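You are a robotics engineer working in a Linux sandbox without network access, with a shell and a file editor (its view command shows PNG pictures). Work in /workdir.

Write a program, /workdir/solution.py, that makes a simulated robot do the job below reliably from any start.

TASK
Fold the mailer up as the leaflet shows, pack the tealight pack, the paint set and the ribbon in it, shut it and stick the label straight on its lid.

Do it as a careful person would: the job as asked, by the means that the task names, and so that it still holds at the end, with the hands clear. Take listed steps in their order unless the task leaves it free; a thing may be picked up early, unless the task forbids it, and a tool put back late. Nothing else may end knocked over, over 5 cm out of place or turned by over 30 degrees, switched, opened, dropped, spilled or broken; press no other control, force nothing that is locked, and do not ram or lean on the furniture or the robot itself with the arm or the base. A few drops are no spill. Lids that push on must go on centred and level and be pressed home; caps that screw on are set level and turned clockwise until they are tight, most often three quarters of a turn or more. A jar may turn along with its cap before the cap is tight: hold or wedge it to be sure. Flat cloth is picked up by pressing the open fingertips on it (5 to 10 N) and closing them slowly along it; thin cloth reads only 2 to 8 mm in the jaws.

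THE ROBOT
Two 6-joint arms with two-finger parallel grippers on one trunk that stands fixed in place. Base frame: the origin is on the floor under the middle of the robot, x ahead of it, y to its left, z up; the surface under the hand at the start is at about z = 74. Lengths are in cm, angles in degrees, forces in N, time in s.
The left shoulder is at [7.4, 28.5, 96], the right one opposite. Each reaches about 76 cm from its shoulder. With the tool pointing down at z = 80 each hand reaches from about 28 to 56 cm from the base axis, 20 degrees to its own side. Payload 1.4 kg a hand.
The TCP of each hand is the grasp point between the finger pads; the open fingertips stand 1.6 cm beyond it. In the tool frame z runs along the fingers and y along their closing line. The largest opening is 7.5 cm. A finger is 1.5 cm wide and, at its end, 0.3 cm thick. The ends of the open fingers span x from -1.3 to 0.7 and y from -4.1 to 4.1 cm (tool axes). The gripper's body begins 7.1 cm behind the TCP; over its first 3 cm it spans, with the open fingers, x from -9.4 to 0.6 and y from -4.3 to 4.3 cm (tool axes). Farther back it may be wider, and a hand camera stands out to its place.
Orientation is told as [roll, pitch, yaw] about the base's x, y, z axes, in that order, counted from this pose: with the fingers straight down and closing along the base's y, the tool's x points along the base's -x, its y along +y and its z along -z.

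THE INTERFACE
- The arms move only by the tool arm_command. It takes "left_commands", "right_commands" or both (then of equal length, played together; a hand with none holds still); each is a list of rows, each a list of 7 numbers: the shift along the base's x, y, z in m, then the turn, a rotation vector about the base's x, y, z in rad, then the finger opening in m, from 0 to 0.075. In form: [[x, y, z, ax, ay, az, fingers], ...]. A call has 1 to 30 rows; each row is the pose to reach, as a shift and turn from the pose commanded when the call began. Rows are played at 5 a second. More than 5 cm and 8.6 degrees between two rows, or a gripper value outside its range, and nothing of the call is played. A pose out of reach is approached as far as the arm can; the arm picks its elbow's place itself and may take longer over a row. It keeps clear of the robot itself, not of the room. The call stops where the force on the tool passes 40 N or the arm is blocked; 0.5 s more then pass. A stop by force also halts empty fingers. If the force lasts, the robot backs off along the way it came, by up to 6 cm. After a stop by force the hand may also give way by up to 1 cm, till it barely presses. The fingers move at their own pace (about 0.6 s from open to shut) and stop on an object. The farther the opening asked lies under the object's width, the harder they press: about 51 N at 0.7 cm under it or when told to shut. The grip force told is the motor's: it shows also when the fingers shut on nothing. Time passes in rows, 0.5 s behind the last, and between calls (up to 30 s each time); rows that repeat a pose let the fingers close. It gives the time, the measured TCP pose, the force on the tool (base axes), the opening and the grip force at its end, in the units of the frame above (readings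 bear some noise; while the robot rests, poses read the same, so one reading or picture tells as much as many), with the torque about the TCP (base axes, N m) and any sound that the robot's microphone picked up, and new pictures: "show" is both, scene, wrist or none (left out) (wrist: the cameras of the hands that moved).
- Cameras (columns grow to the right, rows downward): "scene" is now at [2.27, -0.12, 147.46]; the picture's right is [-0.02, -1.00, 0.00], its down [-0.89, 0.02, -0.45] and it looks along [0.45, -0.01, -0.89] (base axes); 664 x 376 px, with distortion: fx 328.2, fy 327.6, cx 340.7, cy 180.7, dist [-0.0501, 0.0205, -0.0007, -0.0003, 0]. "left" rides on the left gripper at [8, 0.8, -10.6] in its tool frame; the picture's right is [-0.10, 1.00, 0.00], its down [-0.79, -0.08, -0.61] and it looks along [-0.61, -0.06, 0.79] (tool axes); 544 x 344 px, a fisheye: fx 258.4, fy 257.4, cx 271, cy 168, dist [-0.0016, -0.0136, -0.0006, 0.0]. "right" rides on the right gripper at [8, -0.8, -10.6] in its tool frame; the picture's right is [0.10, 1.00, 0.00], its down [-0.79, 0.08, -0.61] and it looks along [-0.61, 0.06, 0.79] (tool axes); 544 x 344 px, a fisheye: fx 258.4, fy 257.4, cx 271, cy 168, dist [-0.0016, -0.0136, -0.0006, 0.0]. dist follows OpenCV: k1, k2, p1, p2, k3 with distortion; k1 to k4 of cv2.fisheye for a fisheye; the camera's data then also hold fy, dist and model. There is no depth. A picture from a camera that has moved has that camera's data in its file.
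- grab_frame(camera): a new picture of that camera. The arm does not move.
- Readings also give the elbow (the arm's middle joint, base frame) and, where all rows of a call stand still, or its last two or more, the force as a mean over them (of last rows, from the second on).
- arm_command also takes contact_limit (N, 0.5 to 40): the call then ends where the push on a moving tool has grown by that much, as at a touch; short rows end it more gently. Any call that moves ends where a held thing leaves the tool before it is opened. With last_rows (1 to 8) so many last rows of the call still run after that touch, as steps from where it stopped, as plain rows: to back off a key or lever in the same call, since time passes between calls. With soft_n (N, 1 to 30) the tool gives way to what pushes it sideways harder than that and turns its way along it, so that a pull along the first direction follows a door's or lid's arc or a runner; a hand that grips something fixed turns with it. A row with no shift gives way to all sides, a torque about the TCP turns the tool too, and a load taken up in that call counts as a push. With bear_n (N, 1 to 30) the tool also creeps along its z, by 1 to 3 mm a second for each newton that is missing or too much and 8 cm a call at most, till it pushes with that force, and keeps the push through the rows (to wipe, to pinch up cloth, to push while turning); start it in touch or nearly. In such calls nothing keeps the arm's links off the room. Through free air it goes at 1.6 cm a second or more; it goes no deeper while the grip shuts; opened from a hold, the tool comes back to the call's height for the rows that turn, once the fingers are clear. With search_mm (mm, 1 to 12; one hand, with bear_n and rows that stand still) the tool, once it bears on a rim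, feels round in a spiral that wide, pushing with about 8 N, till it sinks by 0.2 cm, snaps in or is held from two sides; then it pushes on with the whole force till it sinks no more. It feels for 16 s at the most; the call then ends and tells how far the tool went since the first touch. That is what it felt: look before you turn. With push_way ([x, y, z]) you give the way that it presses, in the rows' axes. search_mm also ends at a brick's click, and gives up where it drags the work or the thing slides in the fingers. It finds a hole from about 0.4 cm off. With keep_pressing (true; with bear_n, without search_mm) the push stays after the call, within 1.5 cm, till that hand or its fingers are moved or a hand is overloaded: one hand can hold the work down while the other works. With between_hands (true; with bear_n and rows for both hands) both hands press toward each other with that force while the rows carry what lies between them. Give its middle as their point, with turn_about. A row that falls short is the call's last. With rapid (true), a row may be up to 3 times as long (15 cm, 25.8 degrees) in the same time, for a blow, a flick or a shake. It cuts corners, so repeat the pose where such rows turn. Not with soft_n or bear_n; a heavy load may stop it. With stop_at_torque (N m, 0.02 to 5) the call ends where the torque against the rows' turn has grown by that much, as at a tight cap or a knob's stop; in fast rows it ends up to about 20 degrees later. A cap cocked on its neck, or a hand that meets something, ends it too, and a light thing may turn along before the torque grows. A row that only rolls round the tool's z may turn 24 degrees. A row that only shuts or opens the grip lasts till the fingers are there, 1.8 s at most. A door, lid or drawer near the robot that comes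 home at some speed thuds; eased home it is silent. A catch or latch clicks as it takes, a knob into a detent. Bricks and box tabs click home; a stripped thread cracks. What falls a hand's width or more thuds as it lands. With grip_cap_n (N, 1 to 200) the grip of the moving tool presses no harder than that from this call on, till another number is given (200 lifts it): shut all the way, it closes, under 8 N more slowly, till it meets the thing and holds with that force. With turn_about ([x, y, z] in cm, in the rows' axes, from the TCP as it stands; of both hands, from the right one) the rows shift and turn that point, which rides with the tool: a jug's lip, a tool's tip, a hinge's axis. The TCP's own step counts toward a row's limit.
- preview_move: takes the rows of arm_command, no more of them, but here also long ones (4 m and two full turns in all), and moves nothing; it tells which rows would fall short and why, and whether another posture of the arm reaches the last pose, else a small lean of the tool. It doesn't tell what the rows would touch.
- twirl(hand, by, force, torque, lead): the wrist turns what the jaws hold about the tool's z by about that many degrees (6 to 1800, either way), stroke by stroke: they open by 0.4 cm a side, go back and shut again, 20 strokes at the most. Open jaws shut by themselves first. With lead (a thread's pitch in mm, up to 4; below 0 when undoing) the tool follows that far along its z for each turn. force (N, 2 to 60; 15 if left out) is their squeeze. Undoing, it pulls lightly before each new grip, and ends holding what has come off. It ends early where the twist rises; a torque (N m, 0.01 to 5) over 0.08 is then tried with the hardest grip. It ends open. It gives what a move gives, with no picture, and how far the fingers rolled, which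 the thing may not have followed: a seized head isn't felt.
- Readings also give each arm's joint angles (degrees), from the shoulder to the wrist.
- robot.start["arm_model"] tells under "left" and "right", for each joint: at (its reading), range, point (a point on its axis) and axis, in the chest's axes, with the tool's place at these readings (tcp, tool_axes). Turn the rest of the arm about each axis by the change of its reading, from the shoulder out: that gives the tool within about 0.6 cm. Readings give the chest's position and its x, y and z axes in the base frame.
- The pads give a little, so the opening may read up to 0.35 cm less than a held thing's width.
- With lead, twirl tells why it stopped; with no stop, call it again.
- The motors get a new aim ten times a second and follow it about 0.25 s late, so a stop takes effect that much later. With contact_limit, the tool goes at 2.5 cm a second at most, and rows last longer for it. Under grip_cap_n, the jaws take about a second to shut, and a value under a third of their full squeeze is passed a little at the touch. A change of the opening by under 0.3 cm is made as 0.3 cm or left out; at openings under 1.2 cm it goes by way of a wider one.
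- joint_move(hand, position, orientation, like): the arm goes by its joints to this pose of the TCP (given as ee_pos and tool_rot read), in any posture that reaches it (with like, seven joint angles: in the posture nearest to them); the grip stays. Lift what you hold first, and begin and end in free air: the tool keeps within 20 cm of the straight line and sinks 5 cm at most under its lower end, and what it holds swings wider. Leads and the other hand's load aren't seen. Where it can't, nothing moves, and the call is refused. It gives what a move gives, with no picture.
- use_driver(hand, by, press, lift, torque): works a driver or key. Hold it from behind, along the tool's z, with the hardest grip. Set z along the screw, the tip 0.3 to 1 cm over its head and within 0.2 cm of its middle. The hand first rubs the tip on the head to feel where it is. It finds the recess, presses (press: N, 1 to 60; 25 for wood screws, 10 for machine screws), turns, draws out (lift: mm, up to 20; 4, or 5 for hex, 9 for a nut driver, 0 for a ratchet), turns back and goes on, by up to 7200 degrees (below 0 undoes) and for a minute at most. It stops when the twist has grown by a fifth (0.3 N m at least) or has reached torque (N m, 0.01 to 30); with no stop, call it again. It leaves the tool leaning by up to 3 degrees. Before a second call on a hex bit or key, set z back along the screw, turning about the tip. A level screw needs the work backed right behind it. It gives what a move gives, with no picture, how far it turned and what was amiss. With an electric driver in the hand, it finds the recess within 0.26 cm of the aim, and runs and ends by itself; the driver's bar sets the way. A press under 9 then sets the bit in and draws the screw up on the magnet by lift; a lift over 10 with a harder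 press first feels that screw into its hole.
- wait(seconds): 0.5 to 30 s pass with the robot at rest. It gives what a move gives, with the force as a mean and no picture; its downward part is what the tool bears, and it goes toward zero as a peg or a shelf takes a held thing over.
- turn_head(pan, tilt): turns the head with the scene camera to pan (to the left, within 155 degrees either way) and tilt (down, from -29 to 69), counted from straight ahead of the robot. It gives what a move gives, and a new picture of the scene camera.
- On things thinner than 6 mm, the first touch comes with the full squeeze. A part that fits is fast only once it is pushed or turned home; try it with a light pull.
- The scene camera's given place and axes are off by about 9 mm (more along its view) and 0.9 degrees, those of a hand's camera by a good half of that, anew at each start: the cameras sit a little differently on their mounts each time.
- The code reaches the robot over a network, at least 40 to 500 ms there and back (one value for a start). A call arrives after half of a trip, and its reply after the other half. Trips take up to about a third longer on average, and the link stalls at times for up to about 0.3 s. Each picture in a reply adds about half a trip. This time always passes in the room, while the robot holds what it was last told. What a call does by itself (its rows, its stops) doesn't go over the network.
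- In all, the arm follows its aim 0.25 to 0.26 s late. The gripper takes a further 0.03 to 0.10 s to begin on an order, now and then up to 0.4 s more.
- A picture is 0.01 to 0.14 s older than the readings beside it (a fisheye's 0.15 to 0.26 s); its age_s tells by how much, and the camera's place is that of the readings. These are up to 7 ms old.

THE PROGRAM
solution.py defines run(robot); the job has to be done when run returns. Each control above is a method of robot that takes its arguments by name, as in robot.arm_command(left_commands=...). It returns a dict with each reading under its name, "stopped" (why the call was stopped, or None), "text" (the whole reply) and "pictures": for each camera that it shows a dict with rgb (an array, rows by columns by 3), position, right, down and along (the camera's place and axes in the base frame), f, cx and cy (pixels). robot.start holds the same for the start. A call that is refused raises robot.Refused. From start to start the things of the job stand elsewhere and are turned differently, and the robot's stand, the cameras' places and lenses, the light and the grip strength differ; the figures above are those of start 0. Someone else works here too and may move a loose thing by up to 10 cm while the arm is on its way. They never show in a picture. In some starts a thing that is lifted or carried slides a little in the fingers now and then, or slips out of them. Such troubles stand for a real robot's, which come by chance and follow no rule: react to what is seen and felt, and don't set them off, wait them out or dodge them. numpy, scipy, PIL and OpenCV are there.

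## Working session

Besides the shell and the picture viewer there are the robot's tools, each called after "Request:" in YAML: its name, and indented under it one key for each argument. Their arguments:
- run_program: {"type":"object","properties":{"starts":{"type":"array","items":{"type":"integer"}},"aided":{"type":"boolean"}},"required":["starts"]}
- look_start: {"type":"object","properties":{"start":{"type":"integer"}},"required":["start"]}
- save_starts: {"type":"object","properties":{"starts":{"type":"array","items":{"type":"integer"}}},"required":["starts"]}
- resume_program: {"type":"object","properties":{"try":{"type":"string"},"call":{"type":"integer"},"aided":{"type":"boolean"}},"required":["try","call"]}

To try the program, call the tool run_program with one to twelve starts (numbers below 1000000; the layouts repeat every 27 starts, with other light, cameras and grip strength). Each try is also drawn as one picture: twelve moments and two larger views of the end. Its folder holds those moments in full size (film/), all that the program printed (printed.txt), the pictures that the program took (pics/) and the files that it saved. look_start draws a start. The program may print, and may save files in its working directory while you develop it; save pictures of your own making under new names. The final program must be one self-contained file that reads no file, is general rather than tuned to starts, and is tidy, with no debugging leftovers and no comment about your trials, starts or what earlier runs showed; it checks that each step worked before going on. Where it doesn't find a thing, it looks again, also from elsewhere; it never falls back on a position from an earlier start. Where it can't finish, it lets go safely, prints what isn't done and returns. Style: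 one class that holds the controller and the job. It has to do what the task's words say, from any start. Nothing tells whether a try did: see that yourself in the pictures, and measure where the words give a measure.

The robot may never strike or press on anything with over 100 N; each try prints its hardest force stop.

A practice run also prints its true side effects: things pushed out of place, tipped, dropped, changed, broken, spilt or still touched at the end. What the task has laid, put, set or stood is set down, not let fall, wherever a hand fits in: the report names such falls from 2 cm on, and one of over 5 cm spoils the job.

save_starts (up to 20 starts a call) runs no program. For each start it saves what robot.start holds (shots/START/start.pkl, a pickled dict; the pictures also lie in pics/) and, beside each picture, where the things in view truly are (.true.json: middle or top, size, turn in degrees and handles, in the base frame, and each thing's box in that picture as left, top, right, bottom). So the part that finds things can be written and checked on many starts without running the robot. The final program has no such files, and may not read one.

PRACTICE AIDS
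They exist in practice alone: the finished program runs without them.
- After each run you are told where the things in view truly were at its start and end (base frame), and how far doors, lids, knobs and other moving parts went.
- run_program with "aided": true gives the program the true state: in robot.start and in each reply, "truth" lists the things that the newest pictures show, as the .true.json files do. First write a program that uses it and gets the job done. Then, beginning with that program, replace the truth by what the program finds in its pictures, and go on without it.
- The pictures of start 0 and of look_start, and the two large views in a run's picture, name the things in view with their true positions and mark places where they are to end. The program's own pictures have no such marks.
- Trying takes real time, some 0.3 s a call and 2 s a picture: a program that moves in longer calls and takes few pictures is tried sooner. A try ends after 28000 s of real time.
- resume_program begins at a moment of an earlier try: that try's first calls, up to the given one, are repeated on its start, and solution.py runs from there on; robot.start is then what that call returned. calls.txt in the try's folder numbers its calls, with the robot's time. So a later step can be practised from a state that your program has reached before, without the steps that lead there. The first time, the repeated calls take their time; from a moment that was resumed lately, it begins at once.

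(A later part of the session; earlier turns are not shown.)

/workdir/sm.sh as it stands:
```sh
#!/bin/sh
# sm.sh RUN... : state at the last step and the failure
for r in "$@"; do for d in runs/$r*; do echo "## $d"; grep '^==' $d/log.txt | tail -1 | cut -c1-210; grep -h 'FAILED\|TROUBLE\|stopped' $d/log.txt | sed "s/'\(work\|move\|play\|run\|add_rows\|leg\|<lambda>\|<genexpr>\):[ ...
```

Request:
run_program:
  starts: [0,2,9,14]
  aided: true

```text
start 0: the program ran to its end; ended at 562 s after 351 calls; force stops 0; side effects: none; picture: runs/101_start0/film.png
truly, at the start (base frame, cm): mailer middle [35.5, 4.3, 74.1], turned -86.0 degrees; tealight pack middle [34.2, -44.4, 75.9], turned -28.0 degrees; mailer inside top [35.9, 4.3, 74.3], turned -86.0 degrees; paint set middle [38.8, -36.7, 75.9], turned -35.0 degrees; ribbon middle [43.3, -28.9, 75.8], turned -31.0 degrees; label middle [44.5, 41.0, 81.5], turned -90.0 degrees; mailer front wall middle [26.8, 3.7, 74.1], turned to 0.0 degrees (shut 90.0, open 0.0); mailer left front ear middle [26.1, 15.7, 74.1], turned to -0.0 degrees (shut 90.0, open 0.0); mailer right front ear middle [27.7, -8.3, 74.1], turned to -0.0 degrees (shut 90.0, open 0.0); mailer right inner wall middle [36.8, -15.6, 74.1], turned to 0.0 degrees (shut 90.0, open 0.0); mailer right wall top middle [36.6, -12.2, 74.1], turned to 0.0 degrees (shut 90.0, open 0.0); mailer left outer wall middle [34.6, 17.2, 74.1], turned to -0.0 degrees (shut 90.0, open 0.0); mailer right outer wall middle [36.4, -8.7, 74.1], turned to -0.0 degrees (shut 90.0, open 0.0); mailer back wall middle [44.3, 4.9, 74.1], turned to -0.0 degrees (shut 90.0, open 0.0); mailer left wall top middle [34.4, 20.7, 74.1], turned to 0.0 degrees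 (shut 90.0, open 0.0); project board middle [38.8, -36.7, 74.4], turned -31.0 degrees
truly, at the end (base frame, cm): mailer middle [36.3, -1.7, 74.1], turned -92.0 degrees; tealight pack middle [34.2, -44.4, 75.9], turned -28.0 degrees; mailer inside top [36.7, -1.7, 74.3], turned -92.0 degrees; paint set middle [38.8, -36.7, 75.9], turned -35.0 degrees; ribbon middle [43.3, -28.9, 75.8], turned -31.0 degrees; label middle [44.5, 41.0, 81.5], turned -90.0 degrees; project board middle [38.8, -36.7, 74.4], turned -31.0 degrees; label feeder middle [49.5, 41.0, 77.7], turned -90.0 degrees; mailer right wall top middle [35.9, -15.4, 79.5], turned to 36.8 degrees (shut 90.0, open 0.0); mailer left inner wall middle [36.9, 18.2, 74.4], turned to 1.1 degrees (shut 90.0, open 0.0); mailer right lid wing middle [43.3, -12.9, 85.7], turned to -5.0 degrees (shut 90.0, open 0.0); mailer right inner wall middle [36.0, -12.5, 80.9], turned to 69.9 degrees (shut 90.0, open 0.0); mailer right outer wall middle [35.9, -13.5, 76.6], turned to 51.8 degrees (shut 90.0, open 0.0); mailer left wall top middle [36.8, 14.8, 74.2], turned to 1.1 degrees (shut 90.0, open 0.0); mailer right front ear middle [31.2, -11.2, 78.0], turned to 85.7 degrees (shut 90.0, open 0.0); mailer left lid wing middle [43.7, 9.1, 85.8], turned to 1.3 degrees (shut 90.0, open 0.0)
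truly, parts that move: mailer front wall turns from 90 (shut) to 0 (open) degrees: 0 at the start, 0 to 117.1 on the way, 62.4 at the end; mailer left front ear turns from 90 (shut) to 0 (open) degrees: -0 at the start, -0.5 to -0 on the way, -0.5 at the end; mailer right front ear turns from 90 (shut) to 0 (open) degrees: -0 at the start, -0 to 169.9 on the way, 85.7 at the end; mailer right inner wall turns from 90 (shut) to 0 (open) degrees: 0 at the start, 0 to 117.8 on the way, 69.9 at the end; mailer right wall top turns from 90 (shut) to 0 (open) degrees: 0 at the start, 0 to 69.3 on the way, 36.8 at the end; mailer left outer wall turns from 90 (shut) to 0 (open) degrees: -0 at the start, -0 to 2.6 on the way, 0.5 at the end; mailer right outer wall turns from 90 (shut) to 0 (open) degrees: -0 at the start, -0 to 90.3 on the way, 51.8 at the end; mailer back wall turns from 90 (shut) to 0 (open) degrees: -0 at the start, -0.2 to 162.6 on the way, 90.1 at the end
Trying to roll the right side wall over: the right wall's tabs didn't click home.
Trying to roll the right side wall over: the mailer doesn't look as it should.
Trying to roll the right side wall over: the mailer doesn't look as it should.

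start 2: the program ran to its end; ended at 423 s after 372 calls; force stops 0; side effects: none; picture: runs/101_start2/film.png
truly, at the start (base frame, cm): mailer middle [42.1, -15.1, 74.1], turned -64.0 degrees; tealight pack middle [37.3, -41.8, 75.9], turned -108.0 degrees; mailer inside top [42.4, -14.9, 74.3], turned -64.0 degrees; paint set middle [45.7, -45.0, 75.9], turned -115.0 degrees; ribbon middle [54.1, -48.1, 75.8], turned -111.0 degrees; label middle [49.5, 26.0, 81.5], turned -90.0 degrees; mailer left inner wall middle [33.3, 2.8, 74.1], turned to 0.0 degrees (shut 90.0, open 0.0); mailer left wall top middle [34.8, -0.3, 74.1], turned to 0.0 degrees (shut 90.0, open 0.0); mailer left front ear middle [29.0, -8.1, 74.1], turned to -0.0 degrees (shut 90.0, open 0.0); mailer left outer wall middle [36.4, -3.4, 74.1], turned to -0.0 degrees (shut 90.0, open 0.0); mailer left back ear middle [44.6, -0.5, 74.1], turned to 0.0 degrees (shut 90.0, open 0.0); mailer front wall middle [34.2, -19.0, 74.1], turned to 0.0 degrees (shut 90.0, open 0.0); mailer back wall middle [50.0, -11.2, 74.1], turned to -0.0 degrees (shut 90.0, open 0.0); mailer left lid wing middle [52.9, 2.5, 74.1], turned to 0.0 degrees (shut 90.0, open 0.0); project board middle [45.7, -45.0, 74.4], turned -111.0 degrees; mailer lid middle [57.7, -7.5, 74.1], turned to -0.0 degrees (shut 90.0, open 0.0)
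truly, at the end (base frame, cm): mailer middle [38.9, 1.5, 74.1], turned -84.0 degrees; tealight pack middle [37.3, -41.8, 75.9], turned -108.0 degrees; mailer inside top [39.3, 1.5, 74.3], turned -84.0 degrees; paint set middle [45.7, -45.0, 75.9], turned -115.0 degrees; ribbon middle [54.1, -48.1, 75.8], turned -111.0 degrees; label middle [49.5, 26.0, 81.5], turned -90.0 degrees; project board middle [45.7, -45.0, 74.4], turned -111.0 degrees; mailer left inner wall middle [36.8, 21.3, 74.3], turned to 1.2 degrees (shut 90.0, open 0.0); mailer left lid wing middle [44.4, 13.2, 85.9], turned to 1.2 degrees (shut 90.0, open 0.0); mailer left wall top middle [37.1, 17.9, 74.2], turned to 1.1 degrees (shut 90.0, open 0.0); mailer right inner wall middle [41.0, -18.3, 74.2], turned to 0.7 degrees (shut 90.0, open 0.0); label feeder middle [54.5, 26.0, 77.7], turned -90.0 degrees; mailer left front ear middle [30.3, 12.6, 76.6], turned to -1.0 degrees (shut 90.0, open 0.0); mailer left outer wall middle [37.5, 14.4, 74.2], turned to 0.1 degrees (shut 90.0, open 0.0); mailer right wall top middle [40.7, -14.9, 74.2], turned to 0.5 degrees (shut 90.0, open 0.0); mailer left back ear middle [44.9, 13.6, 77.2], turned to -39.8 degrees (shut 90.0, open 0.0)
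truly, parts that move: mailer left inner wall turns from 90 (shut) to 0 (open) degrees: 0 at the start, 0 to 8.9 on the way, 1.2 at the end; mailer left wall top turns from 90 (shut) to 0 (open) degrees: 0 at the start, 0 to 13.3 on the way, 1.1 at the end; mailer left front ear turns from 90 (shut) to 0 (open) degrees: -0 at the start, -1.2 to -0 on the way, -1 at the end; mailer left outer wall turns from 90 (shut) to 0 (open) degrees: -0 at the start, -0 to 2.7 on the way, 0.1 at the end; mailer left back ear turns from 90 (shut) to 0 (open) degrees: 0 at the start, -40.1 to 1.5 on the way, -39.8 at the end; mailer front wall turns from 90 (shut) to 0 (open) degrees: 0 at the start, 0 to 117.3 on the way, 55.3 at the end; mailer back wall turns from 90 (shut) to 0 (open) degrees: -0 at the start, -0.2 to 162.1 on the way, 90.7 at the end; mailer left lid wing turns from 90 (shut) to 0 (open) degrees: 0 at the start, 0 to 1.3 on the way, 1.2 at the end
Trying to roll the right side wall over: the right wall's tabs didn't click home.
Trying to roll the right side wall over: the mailer doesn't look as it should.
Trying to roll the right side wall over: the mailer doesn't look as it should.

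start 9: the program ran to its end; ended at 378 s after 333 calls; force stops 2, the hardest at 49 N; side effects: none; picture: runs/101_start9/film.png
truly, at the start (base frame, cm): mailer middle [40.0, 1.7, 74.1], turned -66.0 degrees; tealight pack middle [63.8, -29.8, 75.9], turned 107.0 degrees; mailer inside top [40.3, 1.8, 74.3], turned -66.0 degrees; paint set middle [55.1, -32.1, 75.9], turned 100.0 degrees; ribbon middle [46.4, -34.3, 75.8], turned 104.0 degrees; label middle [49.5, 41.0, 81.5], turned -90.0 degrees; mailer left front ear middle [27.2, 9.2, 74.1], turned to -0.0 degrees (shut 90.0, open 0.0); mailer left outer wall middle [34.7, 13.6, 74.1], turned to -0.0 degrees (shut 90.0, open 0.0); mailer left wall top middle [33.3, 16.8, 74.1], turned to 0.0 degrees (shut 90.0, open 0.0); mailer front wall middle [31.9, -1.9, 74.1], turned to 0.0 degrees (shut 90.0, open 0.0); mailer left inner wall middle [31.9, 19.9, 74.1], turned to 0.0 degrees (shut 90.0, open 0.0); mailer left back ear middle [43.1, 16.1, 74.1], turned to 0.0 degrees (shut 90.0, open 0.0); mailer back wall middle [48.0, 5.2, 74.1], turned to -0.0 degrees (shut 90.0, open 0.0); mailer right front ear middle [36.8, -12.8, 74.1], turned to -0.0 degrees (shut 90.0, open 0.0); mailer right outer wall middle [45.2, -10.2, 74.1], turned to -0.0 degrees (shut 90.0, open 0.0); mailer left lid wing middle [51.5, 18.8, 74.1], turned to 0.0 degrees (shut 90.0, open 0.0)
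truly, at the end (base frame, cm): mailer middle [36.7, -5.0, 74.1], turned -89.0 degrees; tealight pack middle [63.8, -29.8, 75.9], turned 107.0 degrees; mailer inside top [37.1, -5.0, 74.3], turned -89.0 degrees; paint set middle [55.1, -32.1, 75.9], turned 100.0 degrees; ribbon middle [46.4, -34.3, 75.8], turned 104.0 degrees; label middle [49.5, 41.0, 81.5], turned -90.0 degrees; mailer right wall top middle [36.9, -18.8, 79.5], turned to 36.1 degrees (shut 90.0, open 0.0); mailer right inner wall middle [36.9, -15.9, 80.9], turned to 70.7 degrees (shut 90.0, open 0.0); mailer right lid wing middle [43.8, -15.9, 85.8], turned to -2.5 degrees (shut 90.0, open 0.0); label feeder middle [54.5, 41.0, 77.7], turned -90.0 degrees; mailer right outer wall middle [36.9, -16.8, 76.6], turned to 51.8 degrees (shut 90.0, open 0.0); mailer right front ear middle [31.9, -14.8, 78.0], turned to 85.7 degrees (shut 90.0, open 0.0); project board middle [55.1, -32.1, 74.4], turned 104.0 degrees; mailer right back ear middle [40.0, -14.5, 77.2], turned to 89.4 degrees (shut 90.0, open 0.0); mailer left inner wall middle [36.3, 14.9, 74.4], turned to 1.2 degrees (shut 90.0, open 0.0); mailer left wall top middle [36.4, 11.4, 74.2], turned to 1.2 degrees (shut 90.0, open 0.0)
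truly, parts that move: mailer left front ear turns from 90 (shut) to 0 (open) degrees: -0 at the start, -0.8 to -0 on the way, -0.6 at the end; mailer left outer wall turns from 90 (shut) to 0 (open) degrees: -0 at the start, -0 to 2.6 on the way, 0.6 at the end; mailer left wall top turns from 90 (shut) to 0 (open) degrees: 0 at the start, 0 to 13.4 on the way, 1.2 at the end; mailer front wall turns from 90 (shut) to 0 (open) degrees: 0 at the start, 0 to 117.1 on the way, 60.4 at the end; mailer left inner wall turns from 90 (shut) to 0 (open) degrees: 0 at the start, 0 to 7.6 on the way, 1.2 at the end; mailer left back ear turns from 90 (shut) to 0 (open) degrees: 0 at the start, -38.7 to 1.4 on the way, -38.6 at the end; mailer back wall turns from 90 (shut) to 0 (open) degrees: -0 at the start, -0.7 to 161.7 on the way, 89.8 at the end; mailer right front ear turns from 90 (shut) to 0 (open) degrees: -0 at the start, -0 to 170.6 on the way, 85.7 at the end
Trying to roll the right side wall over: the right wall's tabs didn't click home.
Trying to roll the right side wall over: the mailer doesn't look as it should.
Trying to roll the right side wall over: the mailer doesn't look as it should.

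start 14: the program ran to its end; ended at 897 s after 885 calls; force stops 2, the hardest at 74 N; side effects: none; picture: runs/101_start14/film.png
truly, at the start (base frame, cm): mailer middle [32.1, 11.3, 74.1], turned -100.0 degrees; tealight pack middle [30.1, -22.8, 75.9], turned -103.0 degrees; mailer inside top [32.5, 11.2, 74.3], turned -100.0 degrees; paint set middle [38.7, -25.3, 75.9], turned -110.0 degrees; ribbon middle [47.4, -27.7, 75.8], turned -106.0 degrees; label middle [39.5, 46.0, 81.5], turned -90.0 degrees; mailer front wall middle [23.5, 12.7, 74.1], turned to 0.0 degrees (shut 90.0, open 0.0); mailer back wall middle [40.8, 9.8, 74.1], turned to -0.0 degrees (shut 90.0, open 0.0); mailer right outer wall middle [30.0, -1.5, 74.1], turned to -0.0 degrees (shut 90.0, open 0.0); mailer left outer wall middle [34.3, 24.1, 74.1], turned to -0.0 degrees (shut 90.0, open 0.0); mailer right front ear middle [21.6, 0.9, 74.1], turned to -0.0 degrees (shut 90.0, open 0.0); mailer left front ear middle [25.6, 24.6, 74.1], turned to -0.0 degrees (shut 90.0, open 0.0); mailer right back ear middle [38.7, -2.0, 74.1], turned to 0.0 degrees (shut 90.0, open 0.0); mailer left back ear middle [42.7, 21.7, 74.1], turned to 0.0 degrees (shut 90.0, open 0.0); mailer right wall top middle [29.4, -5.0, 74.1], turned to 0.0 degrees (shut 90.0, open 0.0); mailer left wall top middle [34.9, 27.5, 74.1], turned to 0.0 degrees (shut 90.0, open 0.0)
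truly, at the end (base frame, cm): mailer middle [36.9, 1.7, 74.2], turned -85.0 degrees; mailer inside top [37.3, 1.7, 74.3], turned -85.0 degrees; paint set middle [37.3, -4.4, 75.3], turned -176.0 degrees; ribbon middle [36.5, 1.2, 75.2], turned -103.0 degrees; label middle [35.2, 2.4, 82.5], turned -81.0 degrees; label feeder middle [44.5, 46.0, 77.7], turned -90.0 degrees; project board middle [38.8, -25.2, 74.4], turned -106.0 degrees; yellow t-shirt middle [56.5, -48.2, 77.2], its own corners (two of the hem, then the upper outer ends) [[66.3, -44.7, 74.3], [57.1, -44.4, 74.1], [49.8, -40.8, 74.4], [60.1, -57.5, 74.1]], the middle of its top edge [47.2, -52.0, 75.1], 23% lying open; mailer left lid wing middle [36.3, 12.6, 82.5], turned to -16.4 degrees (shut 90.0, open 0.0); mailer left wall top middle [36.1, 11.2, 80.4], turned to 94.9 degrees (shut 90.0, open 0.0); mailer left outer wall middle [36.1, 11.5, 77.3], turned to 89.6 degrees (shut 90.0, open 0.0); mailer right wall top middle [37.7, -7.8, 80.4], turned to 90.9 degrees (shut 90.0, open 0.0); mailer right lid wing middle [37.2, -6.9, 79.6], turned to 92.5 degrees (shut 90.0, open 0.0); mailer right outer wall middle [37.7, -8.1, 77.3], turned to 89.5 degrees (shut 90.0, open 0.0); mailer right inner wall middle [37.6, -7.4, 77.3], turned to 88.4 degrees (shut 90.0, open 0.0); mailer right back ear middle [45.7, -8.0, 77.2], turned to -70.0 degrees (shut 90.0, open 0.0)
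truly, parts that move: mailer front wall turns from 90 (shut) to 0 (open) degrees: 0 at the start, 0 to 118.5 on the way, 89.3 at the end; mailer back wall turns from 90 (shut) to 0 (open) degrees: -0 at the start, -0.2 to 162.2 on the way, 91.1 at the end; mailer right outer wall turns from 90 (shut) to 0 (open) degrees: -0 at the start, -0 to 90.3 on the way, 89.5 at the end; mailer left outer wall turns from 90 (shut) to 0 (open) degrees: -0 at the start, -0 to 90.4 on the way, 89.6 at the end; mailer right front ear turns from 90 (shut) to 0 (open) degrees: -0 at the start, -0 to 167.7 on the way, 89.5 at the end; mailer left front ear turns from 90 (shut) to 0 (open) degrees: -0 at the start, -0.5 to 169.7 on the way, 89.5 at the end; mailer right back ear turns from 90 (shut) to 0 (open) degrees: 0 at the start, -77.1 to 0.2 on the way, -70 at the end; mailer left back ear turns from 90 (shut) to 0 (open) degrees: 0 at the start, -40.1 to 169.6 on the way, 89.5 at the end
Trying to pack the tealight pack: a move was cut short: stopped in row 2 (right hand): the force on the tool passed its limit at 62 N (the readings are from after the stop); the commanded pose is now the measured one.
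```

```bash
cd /workdir; ./sm.sh 101
```

```text
## runs/101_start0
== rside call 245 t=383 cpu=15 [40.05  4.59  1.21] lbe=-43 B=92 L=-8 F=90 rbe=93 rfe=95 rw=-5
TROUBLE ['fold_side:1173', 'press_tabs:1168'] RuntimeError("the right wall's tabs didn't click home")
TROUBLE ['fold_side:1171', 'steady_for:1196', 'hold_front:982', 'approach:895', 'locate:587'] RuntimeError("the mailer doesn't look as it should")
TROUBLE ['fold_side:1171', 'steady_for:1196', 'hold_front:982', 'approach:895', 'locate:587'] RuntimeError("the mailer doesn't look as it should")
FAILED rside
## runs/101_start14
== end call 885 t=896 cpu=37 [36.66  1.44  3.65] li=85 lt=95 lfe=90 lo=90 lbe=90 F=89 lw=-16 B=91 L=74 rfe=90 T=101 ro=90 rbe=-70 rt=91 rw=92 ri=88
[477] put_back:1311   | d[0.1,-0.2,0] R[-11.4,-21.0,3.6]F[-1,0,3]g3.3/0 stopped in row 10 (right hand): the force on the tool passed its limit at 74 N (the readin stopped in row 2 (right hand): the force on the tool passed its limit at 62 N (the reading
TROUBLE ['pack:1323', 'put_back:1311', ] RuntimeError('a move was cut short: stopped in row 2 (right hand): the force on the tool passed its limit at 62 N (the readings are from after the stop); the commanded pose is now the measured one')
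## runs/101_start2
== rside call 287 t=319 cpu=13 [39.89 -1.15 -0.1 ] rfe=93 F=92 rbe=-33 B=94 lbe=-40 L=-13 rw=-7
TROUBLE ['fold_side:1173', 'press_tabs:1168'] RuntimeError("the right wall's tabs didn't click home")
TROUBLE ['fold_side:1171', 'steady_for:1196', 'hold_front:982', 'approach:895', 'locate:587'] RuntimeError("the mailer doesn't look as it should")
TROUBLE ['fold_side:1171', 'steady_for:1196', 'hold_front:982', 'approach:895', 'locate:587'] RuntimeError("the mailer doesn't look as it should")
FAILED rside
## runs/101_start9
== rside call 225 t=249 cpu=12 [39.67  1.06  1.71] lbe=-39 rfe=93 B=92 L=-7 F=92 rbe=90
[146] hold_front:986  F=47 | d[0.9,-0.1,2] L[-7.1,7.4,2.1]F[0,0,4]g0.2/54 stopped in row 3 (left hand): the force on the tool passed its limit at 42 N (the readings
TROUBLE ['fold_side:1173', 'press_tabs:1168'] RuntimeError("the right wall's tabs didn't click home")
[284] let_go:1567   | d[-0.2,0.0,0] L[-6.4,9.1,0.6]F[-1,0,3]g2.6/0 stopped in row 2 (left hand): the force on the tool passed its limit at 49 N (the readings
TROUBLE ['fold_side:1171', 'steady_for:1196', 'hold_front:982', 'approach:895', 'locate:587'] RuntimeError("the mailer doesn't look as it should")
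TROUBLE ['fold_side:1171', 'steady_for:1196', 'hold_front:982', 'approach:895', 'locate:587'] RuntimeError("the mailer doesn't look as it should")
FAILED rside
```

```bash
cd /workdir; for s in 0 9; do echo "### $s"; sed -n '/== rside/,/TROUBLE/p' runs/101_start$s/log.txt | grep 'roll_side\|press_tabs' | cut -c1-200 | sed -n '4,19p'; done; echo '## 14'; grep 'press_tabs' runs/101_start14/log.txt | cut -c1-170
```

```text
### 0
[257] roll_side:1141  ri=81 ro=90 rt=67 | d[-0.0,-0.1,0] R[-0.1,-8.5,3.0]F[-2,0,2]g3.8/0
[259] press_tabs:1153  ri=88 | d[-0.0,-0.1,0] R[2.4,-8.6,2.3]F[-1,0,1]g3.5/1
[261] press_tabs:1154  ri=112 rbe=90 rfe=90 | d[0.1,-0.1,0] R[2.5,-9.6,2.2]F[-1,1,4]g0.8/51
[263] press_tabs:1157   | d[0.1,-0.1,0] R[2.5,-9.6,2.0]F[-4,-2,7]g0.9/6
[265] press_tabs:1160   | d[0.1,-0.1,0] R[2.5,-9.6,1.6]F[-4,-4,21]g0.9/6
[267] press_tabs:1160  rt=69 | d[0.1,-0.1,0] R[2.4,-9.7,1.4]F[-5,-4,27]g0.9/6
[269] press_tabs:1160   | d[0.1,-0.1,0] R[2.0,-10.1,0.9]F[-3,-3,31]g0.9/6
[271] press_tabs:1161   | d[0.1,-0.1,0] R[2.7,-9.6,1.8]F[0,0,-2]g0.9/6
[273] press_tabs:1153  ri=101 rt=62 | d[0.1,-0.1,0] R[2.8,-9.3,2.3]F[0,0,-1]g3.4/0
[275] press_tabs:1154  ri=116 | d[0.1,-0.1,0] R[2.7,-9.6,2.3]F[0,0,0]g0.8/52
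[277] press_tabs:1157   | d[0.1,-0.1,0] R[2.7,-9.6,2.2]F[-3,-1,7]g0.9/6
[279] press_tabs:1160  ri=113 rt=66 | d[0.1,-0.1,0] R[2.7,-9.6,1.7]F[-2,0,18]g0.9/6
[281] press_tabs:1160  rt=68 | d[0.1,-0.1,0] R[2.7,-9.7,1.5]F[-4,-2,25]g0.9/6
[283] press_tabs:1160  ri=111 | d[0.1,-0.1,0] R[2.2,-10.1,0.9]F[-3,-2,29]g0.9/6
[285] press_tabs:1161   | d[0.1,-0.1,0] R[2.8,-9.5,1.9]F[1,1,0]g0.9/7
[287] press_tabs:1153  ri=99 rt=60 | d[0.1,-0.1,0] R[2.9,-9.1,2.7]F[0,1,-1]g3.4/0
### 9
[237] roll_side:1141  ri=81 ro=90 rt=69 | d[-0.1,0.0,0] R[-0.2,-8.6,2.8]F[-1,0,3]g3.8/0
[239] press_tabs:1153  ri=86 | d[-0.1,0.0,0] R[2.4,-8.6,2.3]F[-1,1,2]g3.4/1
[241] press_tabs:1154  ri=111 rfe=90 | d[-0.1,0.0,0] R[2.5,-9.4,2.3]F[-1,-1,3]g0.8/54
[243] press_tabs:1157   | d[-0.1,0.0,0] R[2.5,-9.5,2.1]F[-4,-2,8]g0.9/6
[245] press_tabs:1160   | d[-0.1,0.0,0] R[2.5,-9.5,1.4]F[-2,-1,20]g0.9/6
[247] press_tabs:1160   | d[-0.1,0.0,0] R[2.3,-9.5,1.2]F[-3,-1,23]g0.9/6
[249] press_tabs:1160   | d[-0.1,0.0,0] R[1.9,-9.8,0.5]F[-1,0,27]g0.9/6
[251] press_tabs:1161   | d[-0.1,0.0,0] R[2.7,-9.4,1.8]F[1,0,-2]g0.9/6
[253] press_tabs:1153  ri=101 rt=60 | d[-0.1,0.0,0] R[2.9,-9.1,2.6]F[0,1,-1]g3.4/1
[255] press_tabs:1154  ri=118 rt=62 | d[-0.1,0.0,0] R[2.9,-9.4,2.5]F[0,0,1]g0.8/54
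[257] press_tabs:1157   | d[-0.1,0.0,0] R[2.9,-9.4,2.3]F[-2,-1,8]g0.9/6
[259] press_tabs:1160  ri=114 rt=66 | d[-0.1,0.0,0] R[2.9,-9.5,1.4]F[-2,0,16]g0.9/7
[261] press_tabs:1160   | d[-0.1,0.0,0] R[2.6,-9.6,1.2]F[-1,0,22]g0.9/7
[263] press_tabs:1160  ri=112 rt=68 | d[-0.1,0.0,0] R[2.2,-9.7,0.6]F[-1,1,25]g0.9/7
[265] press_tabs:1161   | d[-0.1,0.0,0] R[3.1,-9.4,1.9]F[1,-1,0]g0.9/7
[267] press_tabs:1153  ri=103 rt=58 | d[-0.1,0.0,0] R[3.0,-9.1,2.6]F[0,1,-1]g3.4/0
## 14
[286] press_tabs:1153  rbe=-59 B=83 | d[0.0,-0.0,0] R[2.4,-8.9,2.2]F[0,0,1]g3.5/1
[288] press_tabs:1154  ri=104 rt=76 rbe=-64 | d[0.3,-0.0,1] R[2.7,-9.6,2.3]F[1,0,2]g0.9/58
[290] press_tabs:1157  ri=100 rt=80 | d[0.3,-0.0,1] R[2.7,-9.7,2.1]F[-5,-2,9]g0.9/8 heard: click, click
[292] press_tabs:1161   | d[0.3,-0.0,1] R[2.7,-9.7,2.2]F[-2,-1,4]g0.9/8
[294] press_tabs:1163  rbe=-61 | d[0.3,-0.0,1] R[2.4,-10.1,2.0]F[-1,0,-1]g2.0/0
[296] press_tabs:1164  ri=88 rt=92 | d[0.3,-0.0,1] R[1.5,-10.3,0.5]F[-3,1,26]g2.0/0
[298] press_tabs:1165   | d[0.3,-0.0,1] R[-0.8,-10.3,8.4]F[0,0,0]g3.0/0
[373] press_tabs:1153  li=55 | d[0.3,0.0,-1] L[2.3,8.4,2.3]F[0,-2,2]g3.6/1
[375] press_tabs:1154  li=108 lt=72 | d[0.5,-0.2,-1] L[2.5,9.3,2.4]F[-1,-2,3]g0.9/58
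[377] press_tabs:1157  li=100 lt=80 | d[0.5,-0.2,-1] L[2.6,9.3,2.2]F[-4,1,9]g0.9/7 heard: click, click
[379] press_tabs:1161   | d[0.5,-0.2,-1] L[2.6,9.3,2.2]F[-2,0,3]g0.9/7
[381] press_tabs:1163   | d[0.5,-0.2,-1] L[2.3,9.5,2.1]F[0,0,0]g2.0/0
[383] press_tabs:1164  li=90 lt=90 | d[0.5,-0.2,-1] L[2.0,10.0,1.0]F[-6,2,28]g2.0/2
[385] press_tabs:1165   | d[0.5,-0.2,-1] L[-0.4,9.5,9.1]F[0,0,-1]g3.0/0
```

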